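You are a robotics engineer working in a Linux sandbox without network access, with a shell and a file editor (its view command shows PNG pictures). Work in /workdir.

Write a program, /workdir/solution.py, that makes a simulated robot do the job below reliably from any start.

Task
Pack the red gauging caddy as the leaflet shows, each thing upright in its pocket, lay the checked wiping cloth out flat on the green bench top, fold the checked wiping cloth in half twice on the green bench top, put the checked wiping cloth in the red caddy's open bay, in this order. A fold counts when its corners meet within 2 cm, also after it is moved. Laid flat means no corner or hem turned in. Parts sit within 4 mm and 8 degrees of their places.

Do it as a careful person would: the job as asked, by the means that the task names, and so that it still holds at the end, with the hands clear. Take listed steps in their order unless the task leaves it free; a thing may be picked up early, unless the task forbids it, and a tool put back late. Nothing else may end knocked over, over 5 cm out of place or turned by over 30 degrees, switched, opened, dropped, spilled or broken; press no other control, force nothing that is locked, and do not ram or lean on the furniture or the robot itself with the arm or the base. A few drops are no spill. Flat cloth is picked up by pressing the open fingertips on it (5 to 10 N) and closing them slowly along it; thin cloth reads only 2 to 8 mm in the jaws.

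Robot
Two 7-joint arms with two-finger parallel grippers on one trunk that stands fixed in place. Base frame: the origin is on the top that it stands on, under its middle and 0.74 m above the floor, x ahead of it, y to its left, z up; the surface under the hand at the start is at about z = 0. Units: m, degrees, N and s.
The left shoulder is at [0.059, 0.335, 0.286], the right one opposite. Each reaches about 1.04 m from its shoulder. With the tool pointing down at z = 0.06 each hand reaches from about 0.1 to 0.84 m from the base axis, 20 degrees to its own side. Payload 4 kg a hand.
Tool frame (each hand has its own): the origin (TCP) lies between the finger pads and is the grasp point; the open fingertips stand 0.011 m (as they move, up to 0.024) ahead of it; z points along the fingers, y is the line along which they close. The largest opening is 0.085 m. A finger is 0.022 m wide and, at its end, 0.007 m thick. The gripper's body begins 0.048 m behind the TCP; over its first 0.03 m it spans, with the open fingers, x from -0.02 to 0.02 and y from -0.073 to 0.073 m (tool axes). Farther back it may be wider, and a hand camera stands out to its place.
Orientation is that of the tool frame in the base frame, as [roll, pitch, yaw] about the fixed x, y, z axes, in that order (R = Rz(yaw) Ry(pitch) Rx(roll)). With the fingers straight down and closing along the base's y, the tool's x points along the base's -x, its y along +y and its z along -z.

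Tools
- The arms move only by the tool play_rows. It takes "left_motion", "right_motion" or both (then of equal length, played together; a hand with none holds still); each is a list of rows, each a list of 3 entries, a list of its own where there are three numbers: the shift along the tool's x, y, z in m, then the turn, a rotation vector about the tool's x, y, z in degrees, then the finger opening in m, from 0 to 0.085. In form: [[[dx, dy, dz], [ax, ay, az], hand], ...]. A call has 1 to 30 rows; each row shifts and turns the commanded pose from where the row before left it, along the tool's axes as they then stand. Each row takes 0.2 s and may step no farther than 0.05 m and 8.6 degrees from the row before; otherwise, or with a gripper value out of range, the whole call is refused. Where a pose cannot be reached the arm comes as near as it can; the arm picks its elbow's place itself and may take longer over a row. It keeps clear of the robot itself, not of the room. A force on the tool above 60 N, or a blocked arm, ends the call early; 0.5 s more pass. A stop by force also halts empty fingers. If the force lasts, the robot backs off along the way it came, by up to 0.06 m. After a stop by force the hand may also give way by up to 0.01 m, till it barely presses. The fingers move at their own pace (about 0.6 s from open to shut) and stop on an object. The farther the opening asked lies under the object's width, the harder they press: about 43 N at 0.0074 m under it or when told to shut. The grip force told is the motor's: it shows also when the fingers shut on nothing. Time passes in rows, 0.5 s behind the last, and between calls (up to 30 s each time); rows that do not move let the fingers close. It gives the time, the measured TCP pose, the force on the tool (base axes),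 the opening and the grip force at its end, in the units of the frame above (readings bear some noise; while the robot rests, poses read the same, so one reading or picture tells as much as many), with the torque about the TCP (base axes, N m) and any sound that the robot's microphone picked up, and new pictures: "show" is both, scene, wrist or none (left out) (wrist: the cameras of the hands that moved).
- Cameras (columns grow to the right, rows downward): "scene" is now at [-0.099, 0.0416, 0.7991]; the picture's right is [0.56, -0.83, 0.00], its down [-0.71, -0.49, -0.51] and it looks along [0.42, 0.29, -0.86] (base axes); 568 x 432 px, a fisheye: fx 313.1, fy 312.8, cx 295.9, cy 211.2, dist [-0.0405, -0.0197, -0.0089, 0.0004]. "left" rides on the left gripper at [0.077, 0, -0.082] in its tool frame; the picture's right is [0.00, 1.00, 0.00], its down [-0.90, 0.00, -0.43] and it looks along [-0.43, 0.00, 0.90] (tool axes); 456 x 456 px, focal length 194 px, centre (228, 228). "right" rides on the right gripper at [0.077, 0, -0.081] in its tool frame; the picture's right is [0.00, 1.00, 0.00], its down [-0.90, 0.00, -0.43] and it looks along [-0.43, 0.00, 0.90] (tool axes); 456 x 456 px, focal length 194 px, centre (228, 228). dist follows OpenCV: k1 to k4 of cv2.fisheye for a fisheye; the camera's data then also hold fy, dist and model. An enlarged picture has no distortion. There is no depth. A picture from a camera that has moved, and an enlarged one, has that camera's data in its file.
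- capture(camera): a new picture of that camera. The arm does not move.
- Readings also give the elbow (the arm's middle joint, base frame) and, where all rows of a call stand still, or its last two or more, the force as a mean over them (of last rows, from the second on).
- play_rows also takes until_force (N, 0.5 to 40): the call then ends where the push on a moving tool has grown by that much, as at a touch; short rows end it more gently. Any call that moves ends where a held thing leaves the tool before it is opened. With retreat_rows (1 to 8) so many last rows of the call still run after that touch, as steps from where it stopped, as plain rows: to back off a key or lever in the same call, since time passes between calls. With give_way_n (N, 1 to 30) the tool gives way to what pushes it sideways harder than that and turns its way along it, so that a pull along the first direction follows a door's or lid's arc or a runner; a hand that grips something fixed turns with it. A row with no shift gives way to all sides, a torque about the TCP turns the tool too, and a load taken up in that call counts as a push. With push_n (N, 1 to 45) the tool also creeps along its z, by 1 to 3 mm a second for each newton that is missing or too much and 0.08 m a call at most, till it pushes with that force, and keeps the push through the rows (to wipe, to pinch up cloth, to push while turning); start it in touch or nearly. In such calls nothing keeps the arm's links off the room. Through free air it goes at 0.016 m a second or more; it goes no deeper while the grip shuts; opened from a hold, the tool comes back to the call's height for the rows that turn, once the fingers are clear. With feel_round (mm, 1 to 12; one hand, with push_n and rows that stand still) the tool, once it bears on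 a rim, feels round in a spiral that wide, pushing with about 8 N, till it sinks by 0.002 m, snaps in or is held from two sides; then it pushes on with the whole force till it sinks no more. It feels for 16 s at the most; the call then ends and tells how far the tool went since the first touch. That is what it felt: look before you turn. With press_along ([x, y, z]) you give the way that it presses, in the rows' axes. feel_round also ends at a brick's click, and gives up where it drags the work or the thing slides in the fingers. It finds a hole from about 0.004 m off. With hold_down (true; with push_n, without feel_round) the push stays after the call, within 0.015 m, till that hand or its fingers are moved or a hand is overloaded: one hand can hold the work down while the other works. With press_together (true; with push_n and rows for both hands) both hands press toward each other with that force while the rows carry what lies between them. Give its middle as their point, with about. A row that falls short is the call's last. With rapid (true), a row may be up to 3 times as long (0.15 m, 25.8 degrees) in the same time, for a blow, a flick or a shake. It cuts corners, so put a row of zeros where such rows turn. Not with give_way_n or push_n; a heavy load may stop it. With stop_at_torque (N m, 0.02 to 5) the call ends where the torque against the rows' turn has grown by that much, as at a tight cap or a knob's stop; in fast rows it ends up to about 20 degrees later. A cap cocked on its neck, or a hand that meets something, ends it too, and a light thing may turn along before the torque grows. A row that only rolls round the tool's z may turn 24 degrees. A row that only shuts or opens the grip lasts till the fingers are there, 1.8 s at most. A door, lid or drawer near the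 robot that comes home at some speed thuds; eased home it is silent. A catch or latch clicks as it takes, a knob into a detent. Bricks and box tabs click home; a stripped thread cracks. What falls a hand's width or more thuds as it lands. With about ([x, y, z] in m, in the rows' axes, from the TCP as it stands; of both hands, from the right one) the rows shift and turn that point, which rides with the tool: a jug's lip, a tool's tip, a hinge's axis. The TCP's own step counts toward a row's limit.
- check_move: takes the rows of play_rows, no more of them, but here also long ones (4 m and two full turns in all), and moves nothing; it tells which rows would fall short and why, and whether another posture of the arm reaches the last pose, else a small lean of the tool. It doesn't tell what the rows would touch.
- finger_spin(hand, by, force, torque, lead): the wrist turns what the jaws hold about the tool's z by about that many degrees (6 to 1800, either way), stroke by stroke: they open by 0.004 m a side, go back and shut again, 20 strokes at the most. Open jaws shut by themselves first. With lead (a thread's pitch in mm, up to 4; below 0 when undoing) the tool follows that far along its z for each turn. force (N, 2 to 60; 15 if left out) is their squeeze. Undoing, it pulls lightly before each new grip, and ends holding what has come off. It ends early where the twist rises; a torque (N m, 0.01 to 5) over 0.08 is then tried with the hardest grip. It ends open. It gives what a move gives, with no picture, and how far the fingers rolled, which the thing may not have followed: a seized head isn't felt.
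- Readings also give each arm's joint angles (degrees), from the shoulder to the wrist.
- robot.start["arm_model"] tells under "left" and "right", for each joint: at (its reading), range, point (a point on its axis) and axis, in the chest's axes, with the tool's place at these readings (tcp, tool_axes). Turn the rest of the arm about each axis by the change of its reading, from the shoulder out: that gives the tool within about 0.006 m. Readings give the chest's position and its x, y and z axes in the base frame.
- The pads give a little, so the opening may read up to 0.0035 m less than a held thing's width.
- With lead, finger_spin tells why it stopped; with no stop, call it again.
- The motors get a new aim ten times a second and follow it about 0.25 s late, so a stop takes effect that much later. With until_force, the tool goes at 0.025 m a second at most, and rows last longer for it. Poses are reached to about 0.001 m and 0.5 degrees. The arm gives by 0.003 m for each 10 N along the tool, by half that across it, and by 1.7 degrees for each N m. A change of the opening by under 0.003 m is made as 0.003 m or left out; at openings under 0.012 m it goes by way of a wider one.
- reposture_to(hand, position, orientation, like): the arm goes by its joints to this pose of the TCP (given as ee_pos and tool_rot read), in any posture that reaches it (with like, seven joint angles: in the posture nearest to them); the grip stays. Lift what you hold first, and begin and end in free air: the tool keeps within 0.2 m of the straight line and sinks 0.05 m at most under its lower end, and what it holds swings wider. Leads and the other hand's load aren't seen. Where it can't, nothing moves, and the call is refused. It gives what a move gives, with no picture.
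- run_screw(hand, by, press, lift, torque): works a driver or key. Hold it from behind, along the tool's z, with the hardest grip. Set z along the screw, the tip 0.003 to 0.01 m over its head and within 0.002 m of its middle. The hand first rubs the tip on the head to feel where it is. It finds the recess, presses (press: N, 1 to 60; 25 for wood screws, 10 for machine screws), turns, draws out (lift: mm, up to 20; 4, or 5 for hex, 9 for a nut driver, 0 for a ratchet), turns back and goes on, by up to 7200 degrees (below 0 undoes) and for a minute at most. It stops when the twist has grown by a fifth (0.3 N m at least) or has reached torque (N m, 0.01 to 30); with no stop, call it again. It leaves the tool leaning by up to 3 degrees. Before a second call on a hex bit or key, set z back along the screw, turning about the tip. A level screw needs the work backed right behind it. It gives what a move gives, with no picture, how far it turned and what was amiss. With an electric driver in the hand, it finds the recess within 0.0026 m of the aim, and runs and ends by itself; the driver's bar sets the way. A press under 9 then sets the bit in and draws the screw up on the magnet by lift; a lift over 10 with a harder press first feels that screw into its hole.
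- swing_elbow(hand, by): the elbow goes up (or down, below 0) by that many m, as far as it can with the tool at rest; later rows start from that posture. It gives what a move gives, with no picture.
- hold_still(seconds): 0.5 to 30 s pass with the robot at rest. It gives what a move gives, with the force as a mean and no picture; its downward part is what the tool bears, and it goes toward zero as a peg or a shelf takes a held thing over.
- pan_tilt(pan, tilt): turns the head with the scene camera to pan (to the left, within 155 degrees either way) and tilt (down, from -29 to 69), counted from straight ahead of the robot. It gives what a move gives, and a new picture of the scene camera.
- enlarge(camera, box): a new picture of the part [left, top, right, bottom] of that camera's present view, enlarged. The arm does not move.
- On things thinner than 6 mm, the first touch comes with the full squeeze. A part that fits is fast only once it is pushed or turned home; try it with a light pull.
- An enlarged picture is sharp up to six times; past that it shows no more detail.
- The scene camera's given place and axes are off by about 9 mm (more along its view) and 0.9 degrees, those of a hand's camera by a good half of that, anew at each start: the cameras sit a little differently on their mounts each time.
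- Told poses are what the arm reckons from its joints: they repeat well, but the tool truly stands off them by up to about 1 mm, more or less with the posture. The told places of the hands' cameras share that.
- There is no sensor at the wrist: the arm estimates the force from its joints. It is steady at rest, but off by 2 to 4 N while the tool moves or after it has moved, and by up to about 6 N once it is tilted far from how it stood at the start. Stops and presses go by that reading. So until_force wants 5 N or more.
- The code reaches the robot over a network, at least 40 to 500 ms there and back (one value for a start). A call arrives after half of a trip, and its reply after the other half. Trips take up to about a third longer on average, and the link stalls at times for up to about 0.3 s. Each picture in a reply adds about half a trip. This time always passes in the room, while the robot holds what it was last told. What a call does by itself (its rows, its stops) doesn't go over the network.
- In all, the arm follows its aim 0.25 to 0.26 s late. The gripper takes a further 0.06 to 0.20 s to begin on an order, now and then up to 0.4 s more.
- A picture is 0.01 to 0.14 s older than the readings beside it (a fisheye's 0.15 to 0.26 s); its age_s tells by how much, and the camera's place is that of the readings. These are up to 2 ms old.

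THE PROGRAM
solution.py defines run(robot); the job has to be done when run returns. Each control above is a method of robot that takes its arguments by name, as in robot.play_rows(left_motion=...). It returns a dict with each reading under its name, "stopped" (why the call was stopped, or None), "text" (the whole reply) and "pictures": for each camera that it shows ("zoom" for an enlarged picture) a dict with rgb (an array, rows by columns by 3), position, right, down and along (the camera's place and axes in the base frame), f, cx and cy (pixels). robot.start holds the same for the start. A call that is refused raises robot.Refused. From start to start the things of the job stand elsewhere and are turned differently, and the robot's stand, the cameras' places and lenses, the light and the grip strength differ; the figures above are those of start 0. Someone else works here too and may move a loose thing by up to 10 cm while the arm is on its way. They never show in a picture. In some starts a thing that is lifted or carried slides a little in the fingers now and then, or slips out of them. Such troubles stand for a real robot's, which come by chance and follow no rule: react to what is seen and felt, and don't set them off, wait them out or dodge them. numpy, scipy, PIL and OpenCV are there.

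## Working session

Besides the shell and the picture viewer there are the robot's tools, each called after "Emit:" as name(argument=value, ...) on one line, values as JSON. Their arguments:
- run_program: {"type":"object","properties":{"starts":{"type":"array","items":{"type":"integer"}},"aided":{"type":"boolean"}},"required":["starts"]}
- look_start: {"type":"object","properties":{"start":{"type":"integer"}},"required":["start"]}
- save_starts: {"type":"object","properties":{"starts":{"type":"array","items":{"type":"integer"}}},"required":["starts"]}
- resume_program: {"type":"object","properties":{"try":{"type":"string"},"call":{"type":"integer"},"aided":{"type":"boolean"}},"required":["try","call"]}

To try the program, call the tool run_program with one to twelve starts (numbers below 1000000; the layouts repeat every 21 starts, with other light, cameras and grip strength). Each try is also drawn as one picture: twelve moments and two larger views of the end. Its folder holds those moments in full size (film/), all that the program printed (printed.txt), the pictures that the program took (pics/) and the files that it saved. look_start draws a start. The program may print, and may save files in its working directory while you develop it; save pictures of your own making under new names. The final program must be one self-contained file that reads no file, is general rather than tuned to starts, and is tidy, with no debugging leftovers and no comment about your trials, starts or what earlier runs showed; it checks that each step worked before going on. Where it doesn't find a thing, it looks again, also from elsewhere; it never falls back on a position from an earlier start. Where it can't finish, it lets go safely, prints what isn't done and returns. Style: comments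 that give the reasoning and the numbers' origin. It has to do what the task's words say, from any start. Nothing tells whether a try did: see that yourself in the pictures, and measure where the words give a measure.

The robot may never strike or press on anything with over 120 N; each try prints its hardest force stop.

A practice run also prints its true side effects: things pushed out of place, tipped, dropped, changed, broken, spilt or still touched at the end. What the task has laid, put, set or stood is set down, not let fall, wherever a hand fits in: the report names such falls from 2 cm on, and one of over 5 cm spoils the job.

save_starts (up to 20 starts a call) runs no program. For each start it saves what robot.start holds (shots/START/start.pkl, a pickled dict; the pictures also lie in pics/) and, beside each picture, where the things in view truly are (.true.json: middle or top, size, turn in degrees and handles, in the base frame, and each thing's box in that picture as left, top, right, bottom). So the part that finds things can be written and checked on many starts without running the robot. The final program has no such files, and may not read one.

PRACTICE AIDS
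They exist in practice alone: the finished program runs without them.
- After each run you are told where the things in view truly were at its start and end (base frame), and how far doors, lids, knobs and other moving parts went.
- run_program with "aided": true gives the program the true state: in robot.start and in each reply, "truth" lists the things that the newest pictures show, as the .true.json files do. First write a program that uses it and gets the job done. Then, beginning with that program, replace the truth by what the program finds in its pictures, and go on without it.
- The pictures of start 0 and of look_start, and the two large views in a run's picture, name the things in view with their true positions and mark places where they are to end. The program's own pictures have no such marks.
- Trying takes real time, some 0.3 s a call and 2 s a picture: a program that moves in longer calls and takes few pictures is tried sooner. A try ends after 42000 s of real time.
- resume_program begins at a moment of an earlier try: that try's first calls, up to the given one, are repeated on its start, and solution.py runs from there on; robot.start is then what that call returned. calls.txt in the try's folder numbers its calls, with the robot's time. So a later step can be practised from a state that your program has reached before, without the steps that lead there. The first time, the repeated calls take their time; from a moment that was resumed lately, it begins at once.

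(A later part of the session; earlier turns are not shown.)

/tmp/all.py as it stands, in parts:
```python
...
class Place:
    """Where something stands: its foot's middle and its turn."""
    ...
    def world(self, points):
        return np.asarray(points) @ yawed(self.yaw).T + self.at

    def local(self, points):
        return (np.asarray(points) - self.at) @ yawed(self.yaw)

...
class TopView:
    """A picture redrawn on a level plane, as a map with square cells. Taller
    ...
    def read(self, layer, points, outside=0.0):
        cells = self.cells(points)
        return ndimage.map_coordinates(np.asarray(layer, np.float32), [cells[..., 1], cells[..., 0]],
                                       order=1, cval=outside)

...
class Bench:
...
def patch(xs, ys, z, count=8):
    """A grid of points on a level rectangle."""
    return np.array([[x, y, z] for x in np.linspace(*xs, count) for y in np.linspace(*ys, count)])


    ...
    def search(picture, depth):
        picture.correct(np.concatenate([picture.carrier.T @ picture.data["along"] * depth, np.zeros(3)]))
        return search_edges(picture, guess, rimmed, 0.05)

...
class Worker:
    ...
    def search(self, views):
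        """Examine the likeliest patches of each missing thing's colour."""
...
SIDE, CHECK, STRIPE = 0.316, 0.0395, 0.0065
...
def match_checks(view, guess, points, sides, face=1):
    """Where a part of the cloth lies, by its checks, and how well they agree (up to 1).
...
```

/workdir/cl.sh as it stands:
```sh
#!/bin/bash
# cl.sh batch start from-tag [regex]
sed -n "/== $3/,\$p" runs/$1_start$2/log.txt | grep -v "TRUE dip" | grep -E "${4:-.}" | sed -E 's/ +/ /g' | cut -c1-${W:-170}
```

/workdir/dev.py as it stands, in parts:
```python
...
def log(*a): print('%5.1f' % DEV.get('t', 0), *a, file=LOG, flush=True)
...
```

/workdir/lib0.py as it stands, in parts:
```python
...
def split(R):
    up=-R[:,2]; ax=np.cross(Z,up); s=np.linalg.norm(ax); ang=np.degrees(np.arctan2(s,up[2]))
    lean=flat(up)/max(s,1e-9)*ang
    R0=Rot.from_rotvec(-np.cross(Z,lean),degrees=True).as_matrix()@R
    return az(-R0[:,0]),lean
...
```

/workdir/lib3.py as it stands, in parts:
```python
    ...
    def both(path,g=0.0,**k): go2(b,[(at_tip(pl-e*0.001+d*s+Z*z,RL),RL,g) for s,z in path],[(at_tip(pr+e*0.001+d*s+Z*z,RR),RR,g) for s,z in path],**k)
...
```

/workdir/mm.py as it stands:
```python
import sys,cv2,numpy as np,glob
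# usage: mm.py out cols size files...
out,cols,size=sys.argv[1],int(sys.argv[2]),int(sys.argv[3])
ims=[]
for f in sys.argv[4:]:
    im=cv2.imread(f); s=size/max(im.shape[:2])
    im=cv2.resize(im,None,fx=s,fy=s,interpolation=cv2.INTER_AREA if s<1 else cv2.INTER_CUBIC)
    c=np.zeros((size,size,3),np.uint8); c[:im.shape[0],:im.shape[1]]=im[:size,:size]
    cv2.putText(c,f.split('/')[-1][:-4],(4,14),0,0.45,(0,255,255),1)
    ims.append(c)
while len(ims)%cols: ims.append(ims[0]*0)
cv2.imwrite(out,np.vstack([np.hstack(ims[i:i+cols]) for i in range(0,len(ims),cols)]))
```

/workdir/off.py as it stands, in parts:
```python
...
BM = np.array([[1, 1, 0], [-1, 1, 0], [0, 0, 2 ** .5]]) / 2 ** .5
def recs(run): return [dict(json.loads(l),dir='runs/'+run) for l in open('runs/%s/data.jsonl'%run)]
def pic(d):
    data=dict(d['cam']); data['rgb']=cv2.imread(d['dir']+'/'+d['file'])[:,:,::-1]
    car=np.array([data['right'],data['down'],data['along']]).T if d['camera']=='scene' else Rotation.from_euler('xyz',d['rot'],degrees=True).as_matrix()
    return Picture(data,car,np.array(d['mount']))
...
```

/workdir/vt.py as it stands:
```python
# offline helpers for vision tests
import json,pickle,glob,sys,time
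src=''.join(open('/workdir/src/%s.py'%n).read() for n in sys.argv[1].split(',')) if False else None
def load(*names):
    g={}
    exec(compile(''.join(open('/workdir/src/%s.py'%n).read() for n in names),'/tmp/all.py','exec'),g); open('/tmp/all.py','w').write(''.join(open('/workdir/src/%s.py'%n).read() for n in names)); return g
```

View /tmp/a.png

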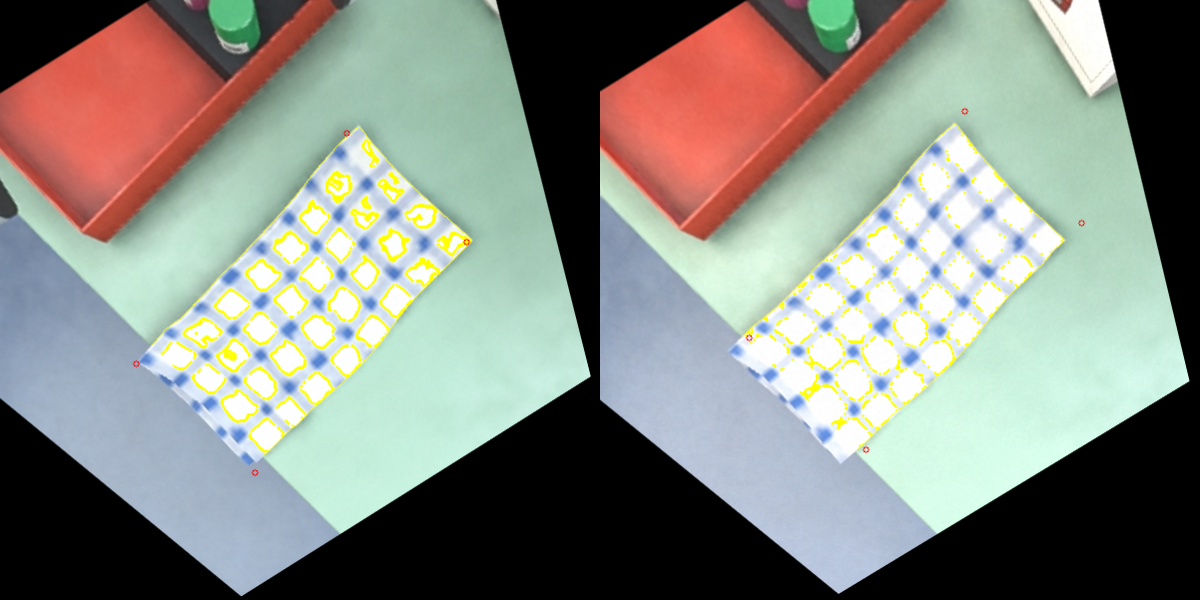

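```bash
cd /workdir && for s in 90; do echo "--- $s"; W=190 ./cl.sh 030 $s spread | grep -v "^.* #[0-9]* left" | grep -v untwist; done; echo; tail -12 runs/030_start94/log.txt | cut -c1-200
```

```text
--- 90
732.5 == spread
736.0 see #413 area 0.68 mid 795,98,0 edge 289.7 byaw 45.0 edge err 0.7
736.0 CL seen 795,157,2 612,228,14 840,23,2 957,-36,1 open 0.69 top 0.026
736.0 sheet 781,98,0 yaw 10.4 true in sheet 25,56 -143,159 45,-85 149,-163
736.0 flaps ['reach 215 err -1.6,-0.6', 'reach 172 err -1.4,-4.2']
743.3 slide 781,98,0 [('790,103,0', 16)]
746.0 see #421 area 0.68 mid 805,106,0 edge 289.7 byaw 45.0 edge err 0.7
746.0 CL seen 793,161,2 600,199,13 863,41,2 989,7,1 open 0.69 top 0.025
746.0 sheet 791,105,0 yaw 21.8 true in sheet 23,52 -142,159 43,-86 147,-164
746.0 flaps ['reach 214 err -1.8,-0.0', 'reach 201 err -24.2,-34.6']
759.1 pinch left 844,36,0 w 3.2
774.6 CL turned 771,125,2 672,203,4 668,-112,14 942,-59,1 open 0.78 top 0.026
780.8 see #440 area 0.78 mid 765,49,0 edge 289.7 byaw 45.0 edge err 0.7
780.8 CL seen 771,125,2 672,203,4 668,-112,14 942,-59,1 open 0.78 top 0.026
780.8 sheet 760,65,0 yaw 12.4 true in sheet 24,56 -56,154 -128,-153 151,-160
780.8 flaps ['reach 172 err -1.8,-4.0', 'reach 100 err -1.1,-2.6']
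789.1 CL brushed 856,243,15 730,275,4 713,-38,15 987,10,1 open 0.82 top 0.027
794.6 see #449 area 0.80 mid 820,126,0 edge 289.7 byaw 45.0 edge err 0.7
794.6 CL seen 856,243,16 730,275,4 713,-38,15 987,10,1 open 0.82 top 0.027
794.6 sheet 809,136,0 yaw 11.4 true in sheet 67,95 -50,152 -129,-152 150,-159
794.6 flaps ['reach 106 err -2.0,-1.7']
803.2 CL brushed 856,309,-57 626,265,6 725,-35,6 972,66,1 open 0.87 top 0.015
807.6 see #455 area 0.82 mid 776,143,0 edge 289.7 byaw 45.0 edge err 0.7
807.6 CL seen 856,308,-57 626,265,6 725,-35,6 972,66,1 open 0.87 top 0.015
807.6 sheet 775,158,0 yaw 23.0 true in sheet 133,106 -96,157 -122,-159 145,-161
807.6 flaps ['reach 15 err -38.0,-49.8']
811.8 NEAR left caddy 6
813.3 NEAR left caddy 0
815.2 CL brushed 856,308,-57 626,265,6 725,-35,6 972,66,1 open 0.87 top 0.015
818.4 see #461 area 0.82 mid 777,143,0 edge 289.7 byaw 45.0 edge err 0.7
818.4 CL seen 856,308,-57 626,265,6 725,-35,6 972,66,1 open 0.87 top 0.015
818.4 sheet 776,158,0 yaw 23.0 true in sheet 132,106 -96,157 -122,-158 144,-161
818.4 flaps ['reach 52 err -2.7,-9.4']
823.5 NEAR left caddy -11
825.9 TRUE gauging caddy 269.0,375.0,19.0 > 264.0,370.0,19.0 tilt 0 yaw -133.0 foot 0.0
825.9 CL brushed 797,303,-78 578,252,3 722,-28,6 951,107,1 open 0.84 top 0.015
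830.3 see #467 area 0.80 mid 747,151,0 edge 289.8 byaw 45.0 edge err 0.8
830.3 CL seen 797,305,-78 578,252,3 722,-28,6 951,107,1 open 0.84 top 0.015
830.3 sheet 747,169,0 yaw 30.4 true in sheet 112,92 -104,157 -121,-157 144,-157
830.3 flaps ['reach 61 err 29.8,-9.9']
838.5 slide 747,169,0 [('790,103,0', 0)]
841.4 see #475 area 0.87 mid 791,102,0 edge 289.7 byaw 45.0 edge err 0.7
841.4 CL seen 838,312,-1 623,189,3 765,-92,10 994,47,1 open 0.89 top 0.017
841.4 sheet 794,105,0 yaw 29.2 true in sheet 139,159 -108,157 -121,-158 146,-148
841.4 flaps []
849.5 slide 633,150,0 [('609,157,0', 0)]
852.5 see #483 area 0.87 mid 772,108,0 edge 289.7 byaw 45.0 edge err 0.7
852.5 CL seen 820,320,-8 600,194,3 750,-83,5 977,53,1 open 0.91 top 0.015
852.5 == fold_once
852.5 sheet 772,114,0 yaw 30.6 true in sheet 147,152 -106,156 -119,-159 145,-157
852.5 fills True 0.2,15.4,15.5,14.1 beyond 4.4
860.5 slide 798,179,0 [('815,186,0', -17)]
863.4 see #491 area 0.86 mid 782,120,0 edge 289.7 byaw 45.0 edge err 0.7
863.4 CL seen 865,317,-13 629,235,3 728,-64,6 974,33,1 open 0.9 top 0.016
863.4 sheet 784,125,0 yaw 20.4 true in sheet 142,153 -107,158 -119,-157 145,-152
863.4 fills True 0.8,15.7,16.9,16.3 beyond 0.5
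876.1 pinch left 904,169,0 w 3.6
876.1 CL pinched left #500 tip 907,169,4 882,309,-2 639,238,3 741,-55,6 974,74,1 open 0.83 top 0.017
876.1 hem left sides [1 1] pinch - true middle -16.3,-0.5 hem len 305 [-45. 51. -10. 87. 34. 29. -54.]
892.6 pinch right 651,73,0 w 0.0
892.6 CL pinched right #509 tip 655,71,6 882,309,-2 638,238,3 740,-57,7 974,74,1 open 0.83 top 0.017
903.7 #517 right 403.1,498.9,23.5 w 38.4 F [-4.3 -0.8 0.2] stopped in row 1 (right hand): the force on the tool changed by as muc
906.4 pinch right 651,73,0 w 0.0
906.4 CL pinched right #520 tip 654,73,6 882,308,-1 639,238,3 740,-57,7 976,69,1 open 0.83 top 0.022
910.6 SHORT right 0.5,-2.6,-7.8 [67.3, 72.6, -2.1, 38.8, 6.4, 27.9, -6.3]
910.6 hem right FAILED
922.3 see #528 area 0.83 mid 784,125,0 edge 289.7 byaw 45.0 edge err 0.7
922.3 CL seen 868,318,-13 634,238,3 737,-59,6 977,57,1 open 0.86 top 0.016
922.3 sheet 787,132,0 yaw 22.6 true in sheet 147,141 -101,157 -119,-157 147,-141
922.3 fills False -0.0,23.1,15.8,22.8 beyond 3.7
922.3 GIVEUP the cloth does not lie flat
922.3 real 3351.6887443065643

277.2    SHORT left -605.3,5.1,55.4 [175.2, 19.9, -88.9, 92.8, 14.5, 84.5, -32.3]
278.2    untwist left [175.  20. -89.  93.  14.  84. -32.] > [175.  20. -89.  93.  14.  84. -32.] False
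279.6    SHORT left -605.0,6.6,56.6 [175.7, 19.9, -88.5, 92.5, 14.5, 84.7, -32.4]
279.6 see #158 area 0.68 mid 850,75,0 edge 300.7 byaw 45.5 edge err 18.6
279.6   CL seen  841,134,2 649,182,14 900,4,2 1025,-39,1 open 0.69 top 0.026
279.6   sheet 842,85,0 yaw 17.1 true in sheet 13,47 -156,150 32,-95 138,-172
279.6   flaps ['reach 274 err -9.0,75.5', 'reach 213 err -14.9,-32.5']
281.8    SHORT left -603.1,-16.3,301.1 [175.5, 19.8, -88.9, 92.8, 14.6, 84.1, -32.1]
282.8    untwist left [176.  20. -89.  93.  15.  84. -32.] > [176.  20. -89.  93.  15.  84. -32.] False
284.4    SHORT left -600.9,-14.6,299.9 [175.3, 15.5, -83.9, 93.3, 10.0, 82.3, -26.8]
284.4 GIVEUP the cloth is out of the left hand's reach
284.4 real 1047.9781985282898
```

```bash
cd /workdir && for s in 89; do echo "--- $s"; W=190 ./cl.sh 030 $s fold_once | grep -v "^.* #[0-9]* left" | grep -v untwist; done
```

```text
--- 89
803.5 == fold_once
803.5 sheet 753,71,0 yaw 10.6 true in sheet 157,159 -157,160 -146,-157 164,-147
803.5 fills True 3.4,0.3,1.7,10.6 beyond 2.2
812.5 slide 804,119,0 [('836,150,0', 0)]
815.3 see #432 area 0.97 mid 782,99,0 edge 290.8 byaw 44.8 edge err -1.2
815.3 CL seen 911,284,4 603,228,1 668,-81,15 970,-20,1 open 0.99 top 0.015
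815.3 sheet 783,101,0 yaw 11.6 true in sheet 162,153 -150,160 -149,-155 159,-156
815.3 fills True 2.2,6.0,0.3,3.2 beyond 1.4
827.9 pinch left 926,128,0 w 2.3
827.9 CL pinched left #441 tip 928,128,4 926,268,4 614,233,1 679,-78,13 977,15,1 open 0.92 top 0.022
827.9 hem left sides [1 1] pinch - true middle -15.3,-1.4 hem len 310 [-47. 54. -19. 82. 40. 34. -50.]
839.8 #447 right 396.3,499.8,26.6 w 38.3 F [ 0.8 0.5 -0.1] stopped in row 1 (right hand): the force on the tool changed by as muc
847.0 pinch right 648,75,0 w 2.0
847.0 CL pinched right #450 tip 651,78,9 920,267,4 608,211,1 658,-66,11 968,1,1 open 0.89 top 0.02
847.0 hem right sides [1 1] pinch - true middle 0.6,-2.5 hem len 317 [ 71. 77. -2. 35. 21. 30. -28.]
852.1 CL both PAIRS 2-1 -5,-48 3-0 -8,-37 len 310 960,-3,22 651,-46,16 654,-94,9 958,-40,21 open 0.12 top 0.172
852.1 SHORT2 right 0.9,-2.6,-7.5 [ 57. 58. -8. 53. 20. 26. -18.] None
857.7 CL both PAIRS 2-1 -3,-31 3-0 -3,-3 len 316 952,25,1 638,-10,1 639,-41,10 950,22,3 open 0.5 top 0.029
857.7 NEAR right caddy 9
859.2 CL both PAIRS 2-1 -3,-31 3-0 -2,-4 len 316 952,25,1 638,-10,1 639,-41,9 950,21,3 open 0.52 top 0.031
862.0 CL both PAIRS 2-1 -3,-31 3-0 -2,-4 len 316 952,25,1 638,-10,1 639,-41,9 950,21,3 open 0.52 top 0.031
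866.4 CL both PAIRS 2-1 -5,-26 3-0 -1,-5 len 318 948,23,1 634,-6,1 631,-32,7 948,18,3 open 0.52 top 0.017
875.8 see #459 area 0.51 mid 775,68,0 edge 290.7 byaw 44.8 edge err -1.3
875.8 CL seen PAIRS 2-1 -5,-26 3-0 -1,-5 len 318 948,23,1 634,-6,1 631,-32,7 948,18,3 open 0.52 top 0.017
875.8 == fold_again
875.8 rect 775,67,0 yaw 6.8 true in rect 166,-64 -149,-55 -155,-81 165,-68
875.8 fills True 0.6,0.1,0.2,11.4 beyond 5.4
890.6 slide 775,67,0 [('761,98,0', 83), ('736,148,0', 83)]
893.0 see #467 area 0.48 mid 735,135,0 edge 290.8 byaw 44.8 edge err -1.0
893.0 CL seen PAIRS 2-1 -4,-24 3-0 1,-5 len 315 807,306,-7 794,-6,1 818,-11,8 812,307,3 open 0.52 top 0.018
893.0 rect 736,145,0 yaw 89.4 true in rect 162,-69 -151,-60 -155,-84 163,-74
893.0 fills True 0.3,0.1,1.6,2.4 beyond 3.8
903.8 overhang 765,288,2 w 2.6 True F [-3.6 2.5 5.8] tip 766,289,4
903.8 CL gripped PAIRS 2-1 -4,-24 3-0 -2,-5 len 316 807,309,1 794,-6,1 818,-11,8 812,307,5 open 0.52 top 0.017
919.6 see #477 area 0.26 mid 737,65,0 edge 290.7 byaw 44.8 edge err -1.1
919.6 CL seen SPREAD 26 (01 15 02 15 03 6 12 26 13 17 23 11) 805,-13,9 795,-7,1 820,-13,3 809,-16,4 open 0.27 top 0.029
919.6 == stow
919.6 rect 736,65,0 yaw 88.6 true in rect -77,-71 -70,-60 -76,-85 -79,-74
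919.6 fills True 7.3,3.1,4.9,4.1 beyond 3.7
932.3 slide 736,65,0 [('711,179,0', 89), ('711,229,0', 89)]
935.4 see #485 area 0.22 mid 707,217,0 edge 290.8 byaw 44.8 edge err -0.9
935.4 CL seen SPREAD 25 (01 13 02 18 03 6 12 25 13 17 23 13) 790,296,8 784,286,1 791,310,-4 793,300,4 open 0.27 top 0.027
935.4 rect 707,230,0 yaw 179.0 true in rect -82,-68 -77,-58 -83,-81 -86,-71
935.4 fills True 6.6,3.5,0.2,0.8 beyond 4.1
945.8 overhang 726,289,4 w 3.3 True F [-2.8 2.4 6.8] tip 725,289,5
945.8 CL gripped SPREAD 26 (01 15 02 16 03 8 12 26 13 17 23 11) 790,296,10 784,286,1 791,311,3 793,301,4 open 0.27 top 0.027
966.5 stowed (np.float32(0.8535544), np.float32(0.15052365))
966.5 CL END 535,74,5 534,268,24 542,72,7 541,69,7 open 0.27 top 0.06
971.1 DONE
971.1 real 3671.9587614536285
```

```bash
cd /workdir && cat > t11.py <<'EOF'
import re,sys,glob,numpy as np
def pts(l): return np.array([[float(x) for x in p.split(',')] for p in re.findall(r'-?\d+,-?\d+,-?\d+',l)])
for f in sorted(glob.glob('runs/%s_start*/log.txt'%sys.argv[1])):
    L=open(f).read().split('== fold_once')
    if len(L)<2: continue
    L=L[1].split('== fold_again')[0].split('\n')
    try:
        il=[i for i,l in enumerate(L) if 'CL pinched left' in l][-1]; ir=[i for i,l in enumerate(L) if 'CL pinched right' in l][-1]
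        s=[l for l in L[:il] if 'CL seen' in l]; c0=pts(s[-1])[-4:] if s else None
        a=pts(L[il]); b=pts(L[ir]); both=[l for l in L[ir:] if 'CL both' in l]
        e=(b[1]+b[4]-b[2]-b[3]); e[2]=0; e/=np.linalg.norm(e); d=np.array([-e[1],e[0],0])
        out='%s'%f.split('/')[1][9:]
        out+=' | L tip>0,3: %4.0f %4.0f'%((b[1]-a[0])@d,(b[4]-a[0])@d)+' R tip>1,2: %4.0f %4.0f'%((b[2]-b[0])@d,(b[3]-b[0])@d)+' u %3.0f %3.0f z2 %2.0f'%((b[2]-b[0])@e,(b[3]-b[0])@e,b[3][2])
        out+=' w '+re.search(r'w ([\d.]+)',L[il-1]).group(1)+' '+re.search(r'w ([\d.]+)',L[ir-1]).group(1)
        h=pts(both[0].split('len')[1]); out+=' hang z %s'%h[:,2].astype(int)
        out+=' | '+' '.join(re.search(r'2-1 (\S+) 3-0 (\S+)',l).group(0)[4:].replace(' 3-0','')+';' for l in (both[0],both[1],both[-1]))
        print(out)
    except Exception as x: print(f,repr(x))
EOF
python t11.py 030; python mm.py /tmp/a.png 3 460 runs/030_start89/p450_rightZ.png runs/030_start93/p362_rightZ.png runs/030_start100/p450_rightZ.png runs/030_start89/p441_leftZ.png runs/030_start93/p353_leftZ.png runs/030_start100/p441_leftZ.png
```

```text
100 | L tip>0,3:  138 -124 R tip>1,2:  134 -140 u -11 -14 z2  7 w 2.2 3.3 hang z [18 11 13 20] | -3,-29 -23,-20; -6,-10 -3,-4; -5,-7 -3,-8;
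101 | L tip>0,3:  137 -137 R tip>1,2:  144 -144 u -13 -15 z2  9 w 3.2 2.8 hang z [27  4  6 27] | -1,-40 -5,-33; -8,-5 -5,-16; -9,-3 -4,-14;
102 | L tip>0,3:  139 -131 R tip>1,2:  136 -142 u -10 -15 z2 10 w 3.2 3.2 hang z [15  9 10 22] | 0,-32 -8,-35; -5,-8 -1,-3; -5,-7 -2,-5;
88 | L tip>0,3:  139 -131 R tip>1,2:  144 -142 u  -8 -12 z2 10 w 2.6 2.6 hang z [14  8  7 17] | -1,-38 -9,-15; -3,-11 -4,-1; -7,-6 -4,-1;
89 | L tip>0,3:  138 -132 R tip>1,2:  139 -143 u -16 -21 z2 11 w 2.3 2.0 hang z [22 16  9 21] | -5,-48 -8,-37; -3,-31 -3,-3; -5,-26 -1,-5;
runs/030_start90/log.txt IndexError('list index out of range')
93 | L tip>0,3:  139 -118 R tip>1,2:  143 -142 u -10 -14 z2  9 w 2.5 2.5 hang z [18  5  9 24] | -4,-38 -22,-15; -4,-6 -13,3; -4,-6 -11,-4;
96 | L tip>0,3:  140 -130 R tip>1,2:  144 -143 u -11 -14 z2 11 w 3.6 2.9 hang z [16 12 13 19] | 2,-43 -22,-26; -7,-4 -4,0; -7,-2 -3,-5;
97 | L tip>0,3:  140 -127 R tip>1,2:  141 -143 u -10 -12 z2 10 w 3.6 1.9 hang z [17  8  9 27] | -5,-23 -6,-35; -6,-7 -3,-3; -6,-4 -2,-6;
98 | L tip>0,3:  139 -132 R tip>1,2:  143 -144 u  -9 -10 z2 12 w 2.5 2.5 hang z [19 11 10 15] | -1,-41 -4,-33; -2,-8 -2,-4; -5,-6 -2,-5;
runs/030_start99/log.txt AttributeError("'NoneType' object has no attribute 'group'")
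```

View /tmp/a.png

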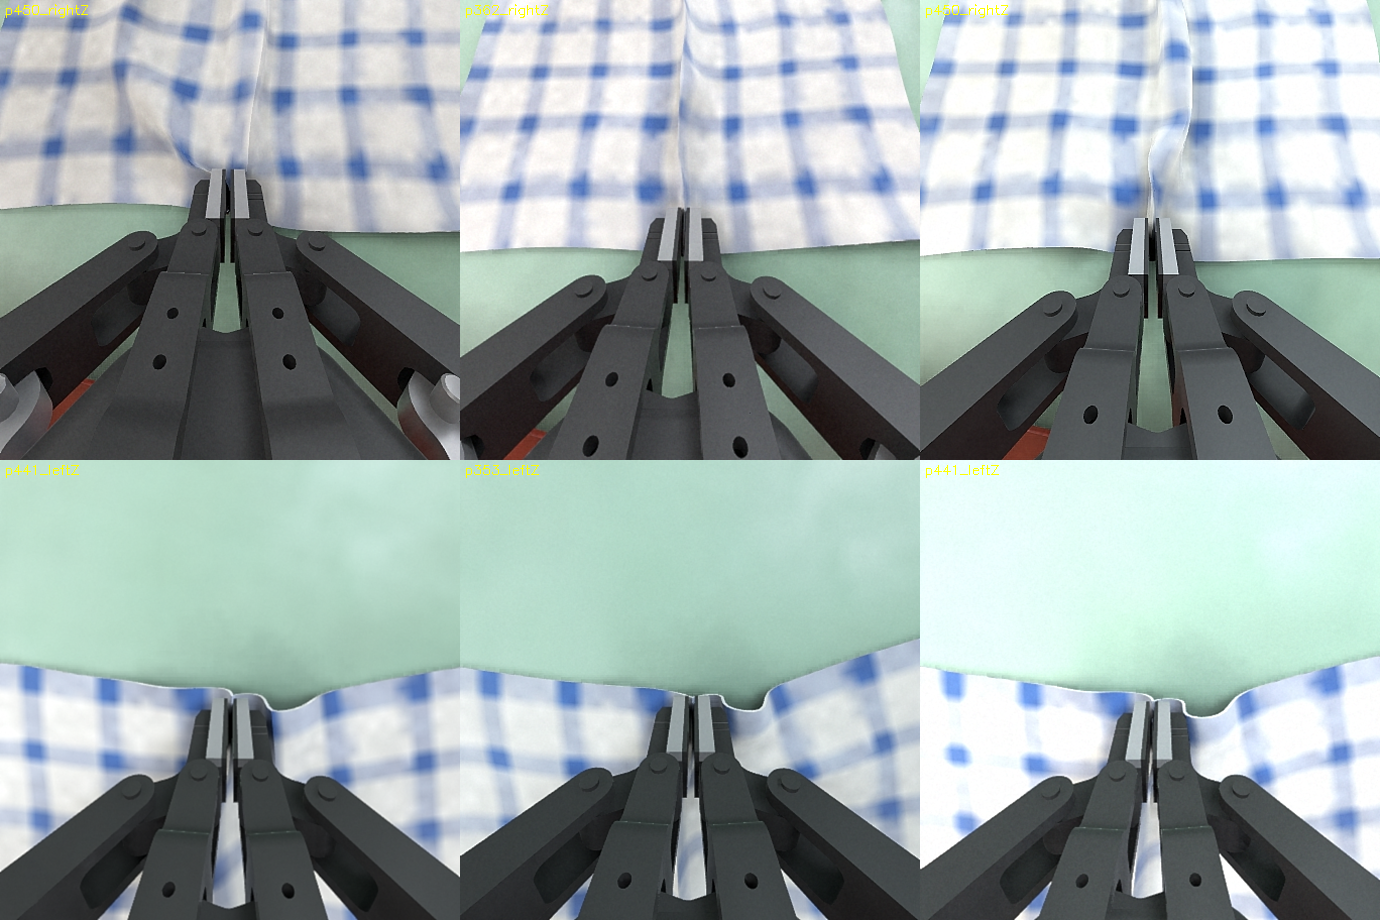

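```bash
cd /workdir && F=""; for s in 88 89 93 96 97 98 99 100 101 102; do n=$(grep "CL pinched right" runs/030_start$s/log.txt | tail -1 | sed -E 's/.*#([0-9]+).*/\1/'); F="$F runs/030_start$s/p$(printf %03d $n)_rightZ.png"; done; python - $F <<'EOF'
import sys,cv2,numpy as np
ims=[]
for f in sys.argv[1:]:
    i=cv2.imread(f); h=i.shape[0]; i=cv2.resize(i[:int(h*.62),int(h*.19):int(h*.81)],(300,300),interpolation=cv2.INTER_AREA); cv2.putText(i,f.split('/')[1][9:],(4,18),0,.6,(0,0,255),2); ims.append(i)
cv2.imwrite('/tmp/a.png',np.vstack([np.hstack(ims[:5]),np.hstack(ims[5:])]))
EOF
sed -n 1,3p runs/030_start89/calls.txt | cut -c1-300
```

```text
1 0.9 s play_rows
2 4.9 s play_rows
3 5.9 s play_rows
```

View /tmp/a.png

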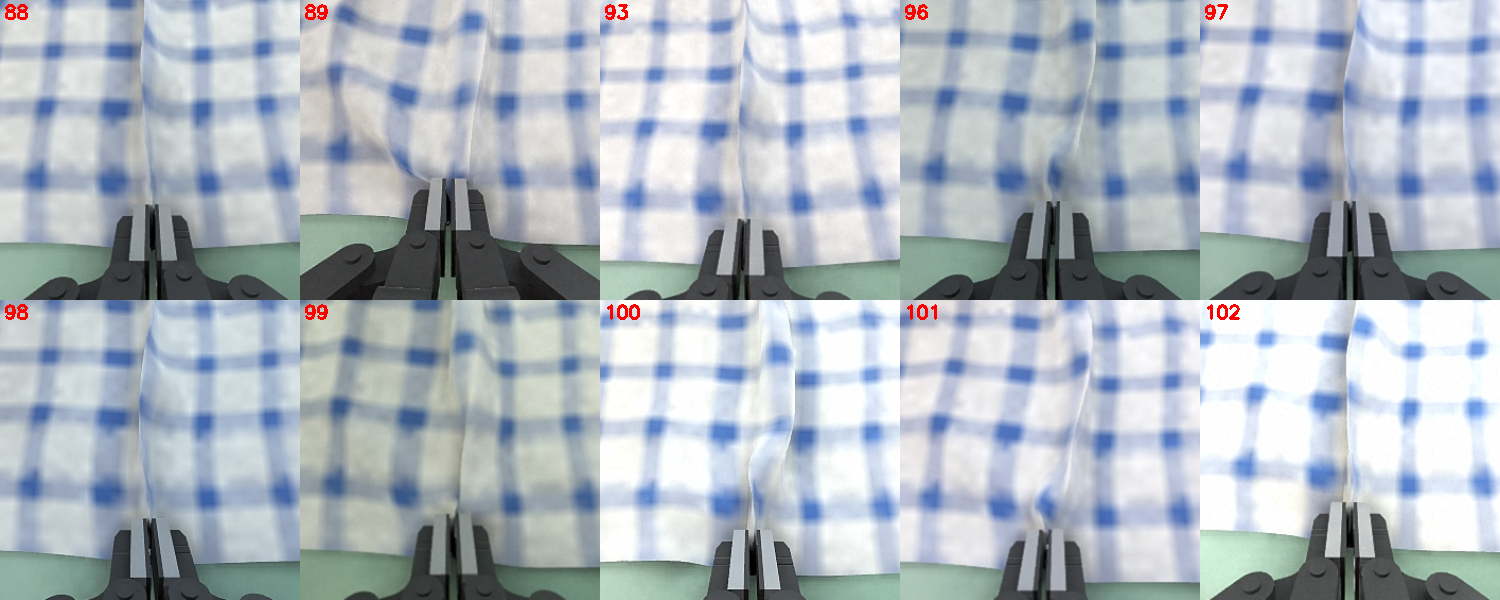

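```bash
cd /workdir && cat > t12.py <<'EOF'
from off import *
import re,sys,glob
for f in sorted(glob.glob('runs/%s_start*/log.txt'%sys.argv[1])):
    run=f.split('/')[1]; T=open(f).read()
    if 'fold_once' not in T: continue
    D=recs(run); T=T.split('== fold_once')[1].split('== fold_again')[0].split('\n')
    for i,l in enumerate(T):
        if ' sheet ' in l: yaw=float(re.search(r'yaw (\S+)',l).group(1))+45
        if ' pinch ' in l and ' w ' in l and 'hem' not in l: p=np.array([float(x) for x in l.split()[3].split(',')])/1000@BM; w=l.split()[-1]
        if 'CL pinched' in l:
            hand,n=l.split()[3],int(l.split()[4][1:]); end=1 if hand=='left' else -1
            d=[x for x in D if x['file'].startswith('p%03d'%n)][0]
            mid=Place(Place(p,yaw).world([end*{'left':.0125,'right':.0145}[hand],.002,.002]),yaw)
            v=TopView(pic(d),mid.at,.12,.0005); out=[]
            for side in (1,-1):
                pts=patch((-.004*end,-.055*end),(side*.04,side*(.04+CHECK*1.3)),0,20)
                g=Place(mid.world([0,-side*.017,0]),yaw); b,a=match_checks(v,g,pts,np.array([1,1]))
                out.append((g.local(b.world(pts.mean(0)))-pts.mean(0))[:2]*1000); out.append(np.array([b.yaw-yaw,a*10]))
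            print(run[9:],hand,'w',w,*out,'diff',out[0][0]-out[2][0]>>0 if 0 else np.round([out[0][0]-out[2][0],out[0][1]+out[2][1]],1))
EOF
python t12.py 030 | sort -k2,2 -s
```

```text
100 left w 2.2 [8.  0.5] [-1.4  6.7] [  8.5 -23.8] [14.4  7.7] diff [ -0.5 -23.3]
101 left w 3.2 [8.4 0.4] [-5.   7.3] [2.7 2.3] [2.9 6.7] diff [5.7 2.7]
102 left w 3.2 [ 7.4 -1. ] [-1.1  7.3] [-2.8  4.4] [9.3 4.9] diff [10.2  3.4]
88 left w 2.6 [5.6 0.7] [-1.1  7.1] [0.4 4.2] [7.9 5.8] diff [5.2 4.8]
89 left w 2.3 [7.7 0.9] [-1.9  7.4] [  5.3 -26.5] [9.3 7.6] diff [  2.4 -25.6]
90 left w 3.6 [7.1 0.3] [0.2 7.1] [  7.9 -25.3] [17.2  7.3] diff [ -0.8 -25. ]
93 left w 2.5 [6.2 0. ] [-1.8  7.1] [ 11.  -24.3] [19.9  7.5] diff [ -4.7 -24.2]
96 left w 3.6 [7.5 1.7] [-3.2  7.4] [-2.7  7.5] [13.1  4.9] diff [10.2  9.2]
97 left w 3.6 [8.1 0.2] [-0.9  7.4] [  5.6 -26.1] [15.8  6.9] diff [  2.5 -25.9]
98 left w 2.5 [ 6.6 -2. ] [1.1 7.5] [-0.1  3.5] [5.9 5.8] diff [6.7 1.5]
99 left w 2.3 [9.  0.6] [-1.5  7. ] [  5.1 -23.4] [12.   7.3] diff [  4.  -22.8]
100 right w 3.3 [ 7.5 -4.7] [-0.9  7.4] [ 1.3 -1.3] [1.5 7.6] diff [ 6.2 -6. ]
101 right w 2.8 [6.9 5.7] [-1.5  7.6] [-0.3 -1. ] [1.8 7.9] diff [7.1 4.7]
102 right w 3.2 [ 8.9 -3.3] [-0.3  7.2] [ 1.1 -0.6] [-0.2  7.2] diff [ 7.8 -4. ]
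88 right w 2.6 [5.1 1.8] [1.7 7.7] [ 4.7 -1.3] [4.6 7.8] diff [0.4 0.4]
89 right w 2.0 [7.8 1.6] [3.3 7.2] [-4.5 -1.9] [-0.6  7.6] diff [12.4 -0.3]
90 right w 0.0 [ -5.9 -19. ] [-2.1  5. ] [-11.5 -16.4] [-5.4  4.6] diff [  5.5 -35.4]
90 right w 0.0 [ -4.8 -19.6] [1.5 5.2] [-12.  -15.8] [-8.   4.5] diff [  7.2 -35.4]
93 right w 2.5 [3.9 3.1] [1.5 7.7] [4.4 1.5] [5.7 7.8] diff [-0.5  4.6]
96 right w 2.9 [5.9 3. ] [-0.9  7.6] [-0.6 -3. ] [2.6 7.8] diff [6.5 0. ]
97 right w 1.9 [7. 0.] [-1.2  7.7] [ 1.2 -1.7] [2.2 7.8] diff [ 5.8 -1.7]
98 right w 2.5 [6.  3.3] [-0.6  7.7] [ 2.3 -1.4] [2.7 7.8] diff [3.7 1.9]
99 right w 2.3 [6.2 4. ] [-1.5  7.5] [-1.8 -2.1] [2.1 7.7] diff [8.  1.9]
```

```bash
cd /workdir && cat > t13.py <<'EOF'
import re,sys,glob,numpy as np
def pts(l): return np.array([[float(x) for x in p.split(',')] for p in re.findall(r'-?\d+,-?\d+,-?\d+',l)])
for f in sorted(sum((glob.glob('runs/%s_start*/log.txt'%b) for b in sys.argv[1:]),[])):
    L=open(f).read().split('== fold_once')
    if len(L)<2: continue
    L=L[1].split('== fold_again')[0].split('\n')
    both=[l for l in L if 'CL both PAIRS' in l]
    if len(both)<3: continue
    w=[l.split()[-1] for l in L if re.search(r' pinch (left|right)',l)]
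    hr=[re.search(r'middle (\S+)',l).group(1) for l in L if 'hem right sides' in l]
    c=[pts(l)[-4:] for l in L if 'CL seen' in l and 'PAIRS' not in l]
    h=pts(both[0].split('len')[1]); sh=[l.split()[3] for l in L if 'SHORT2' in l]
    print(f.split('/')[1].replace('_start',' '),'w',*w,'off',*hr,'z2',c[-1][2][2] if c else '', 'hang 1',h[1].astype(int),'2',h[2].astype(int),'|',' '.join(re.search(r'2-1 (\S+) 3-0 (\S+)',l).group(0)[4:].replace(' 3-0','')+';' for l in (both[1],both[-1])))
EOF
python t13.py 028 029 030
```

```text
028 69 w 4.3 4.3 off 8.8,-1.5 z2 11.0 hang 1 [651 -61   7] 2 [648 -85   9] | -4,-17 -4,-10; -3,-18 -4,-10;
028 71 w 2.3 2.3 off 5.5,-1.0 z2 14.0 hang 1 [653 -51   8] 2 [663 -98  14] | -4,-14 -4,-10; -3,-13 -5,-11;
028 72 w 2.3 2.1 off 9.1,-2.6 z2 10.0 hang 1 [649 -49   4] 2 [653 -79   4] | -3,-18 -2,-10; -2,-18 -2,-10;
028 73 w 3.3 4.5 3.3 2.7 off 8.5,-1.4 5.8,-0.8 z2 13.0 hang 1 [650 -66   4] 2 [653 -92  13] | -10,-1 -8,-16; -9,-1 -7,-16;
028 76 w 2.7 2.4 off 7.6,-1.1 z2 10.0 hang 1 [650 -52   6] 2 [659 -95   9] | -3,-12 0,-6; -2,-12 1,-7;
028 77 w 2.2 3.0 off 4.3,-2.9 z2 14.0 hang 1 [647 -54  11] 2 [655 -90  12] | -6,-12 -13,-1; -6,-13 -6,-6;
028 78 w 4.3 2.3 off 8.8,-1.3 z2 1.0 hang 1 [649 -42   8] 2 [645 -83  11] | -6,-16 -5,-12; -5,-17 -4,-11;
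029 79 w 4.7 2.5 off 2.2,-2.1 z2 10.0 hang 1 [659 -68   8] 2 [660 -99   8] | -5,-13 -2,-5; -6,-5 -2,-8;
029 80 w 2.5 2.5 off 0.9,-0.9 z2 1.0 hang 1 [658 -58   3] 2 [ 663 -101    6] | -7,-4 -14,-3; -8,-5 -4,-7;
029 81 w 3.2 2.5 off 1.4,-0.7 z2 15.0 hang 1 [657 -63   1] 2 [663 -95   2] | -10,-9 -6,-17; -7,-3 -6,-10;
029 82 w 3.6 2.3 off -0.7,-1.9 z2  hang 1 [660 -69   6] 2 [ 663 -102    7] | -7,-14 -8,-15; -8,-6 -7,-8;
029 83 w 3.7 2.5 off 3.5,-0.4 z2 10.0 hang 1 [659 -71   4] 2 [ 660 -102    6] | -6,-7 -7,-1; -6,-7 -7,-1;
029 84 w 3.7 2.5 off -0.2,0.3 z2 15.0 hang 1 [661 -77   4] 2 [ 672 -112   12] | -10,-4 -7,-15; -8,-2 -5,-13;
029 85 w 2.3 3.6 off -3.9,1.4 z2 12.0 hang 1 [660 -42  18] 2 [ 663 -101   11] | -21,-39 0,-16; -20,-28 -0,-9;
029 86 w 4.0 2.4 off 0.3,-1.6 z2 11.0 hang 1 [653 -73  12] 2 [656 -91   7] | 1,-28 0,-17; 1,-29 2,-12;
029 91 w 3.2 2.2 off 0.7,-0.9 z2 13.0 hang 1 [659 -69   6] 2 [ 663 -100    5] | -4,-10 -2,-6; -5,-5 -2,-8;
029 92 w 3.6 2.3 off -0.3,-1.1 z2 9.0 hang 1 [655 -55   6] 2 [ 665 -103    9] | -6,-7 -5,-3; -7,-5 -6,-6;
029 95 w 4.0 2.3 off -1.4,-1.0 z2 10.0 hang 1 [653 -67  14] 2 [656 -98  14] | -5,-5 -6,3; -6,-3 -4,3;
030 100 w 2.2 3.3 off -2.0,-2.3 z2 10.0 hang 1 [659 -76  11] 2 [ 664 -105   13] | -6,-10 -3,-4; -5,-7 -3,-8;
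030 101 w 3.2 2.8 off 3.4,-1.2 z2 10.0 hang 1 [658 -56   4] 2 [666 -95   6] | -8,-5 -5,-16; -9,-3 -4,-14;
030 102 w 3.2 3.2 off 0.9,-0.1 z2 14.0 hang 1 [658 -74   9] 2 [ 665 -105   10] | -5,-8 -1,-3; -5,-7 -2,-5;
030 88 w 2.6 2.6 off 0.6,-2.3 z2 10.0 hang 1 [655 -56   8] 2 [660 -93   7] | -3,-11 -4,-1; -7,-6 -4,-1;
030 89 w 2.3 2.0 off 0.6,-2.5 z2 15.0 hang 1 [651 -46  16] 2 [654 -94   9] | -3,-31 -3,-3; -5,-26 -1,-5;
030 93 w 2.5 2.5 off 1.4,-0.8 z2 10.0 hang 1 [656 -65   5] 2 [ 663 -103    9] | -4,-6 -13,3; -4,-6 -11,-4;
030 96 w 3.6 2.9 off 2.9,-1.5 z2 14.0 hang 1 [653 -52  12] 2 [664 -94  13] | -7,-4 -4,0; -7,-2 -3,-5;
030 97 w 3.6 1.9 off -0.6,-2.2 z2  hang 1 [658 -76   8] 2 [658 -99   9] | -6,-7 -3,-3; -6,-4 -2,-6;
030 98 w 2.5 2.5 off 0.3,-2.2 z2 15.0 hang 1 [653 -56  11] 2 [660 -96  10] | -2,-8 -2,-4; -5,-6 -2,-5;
030 99 w 2.3 2.3 off 0.2,-2.1 z2 16.0 hang 1 [656 -58   2] 2 [663 -90   3] | -5,-4 -2,-2; -5,-3 -2,-2;
```

```bash
cd /workdir && python - <<'EOF'
import cv2,numpy as np
a=cv2.imread('runs/030_start89/p450_rightZ.png'); b=cv2.imread('runs/030_start89/p449_right.png'); print(a.shape,b.shape)
c=cv2.imread('runs/030_start98/'+sorted(f for f in __import__('os').listdir('runs/030_start98') if f.endswith('right.png'))[-1])
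h=a.shape[0]
cv2.imwrite('/tmp/a.png',np.hstack([cv2.resize(a[:int(h*.6),int(h*.2):int(h*.8)],(600,600),interpolation=cv2.INTER_CUBIC),cv2.resize(b[100:400,78:378],(600,600),interpolation=cv2.INTER_CUBIC),cv2.resize(c[100:400,78:378],(600,600),interpolation=cv2.INTER_CUBIC)]))
EOF
```

```text
(456, 456, 3) (456, 456, 3)
```

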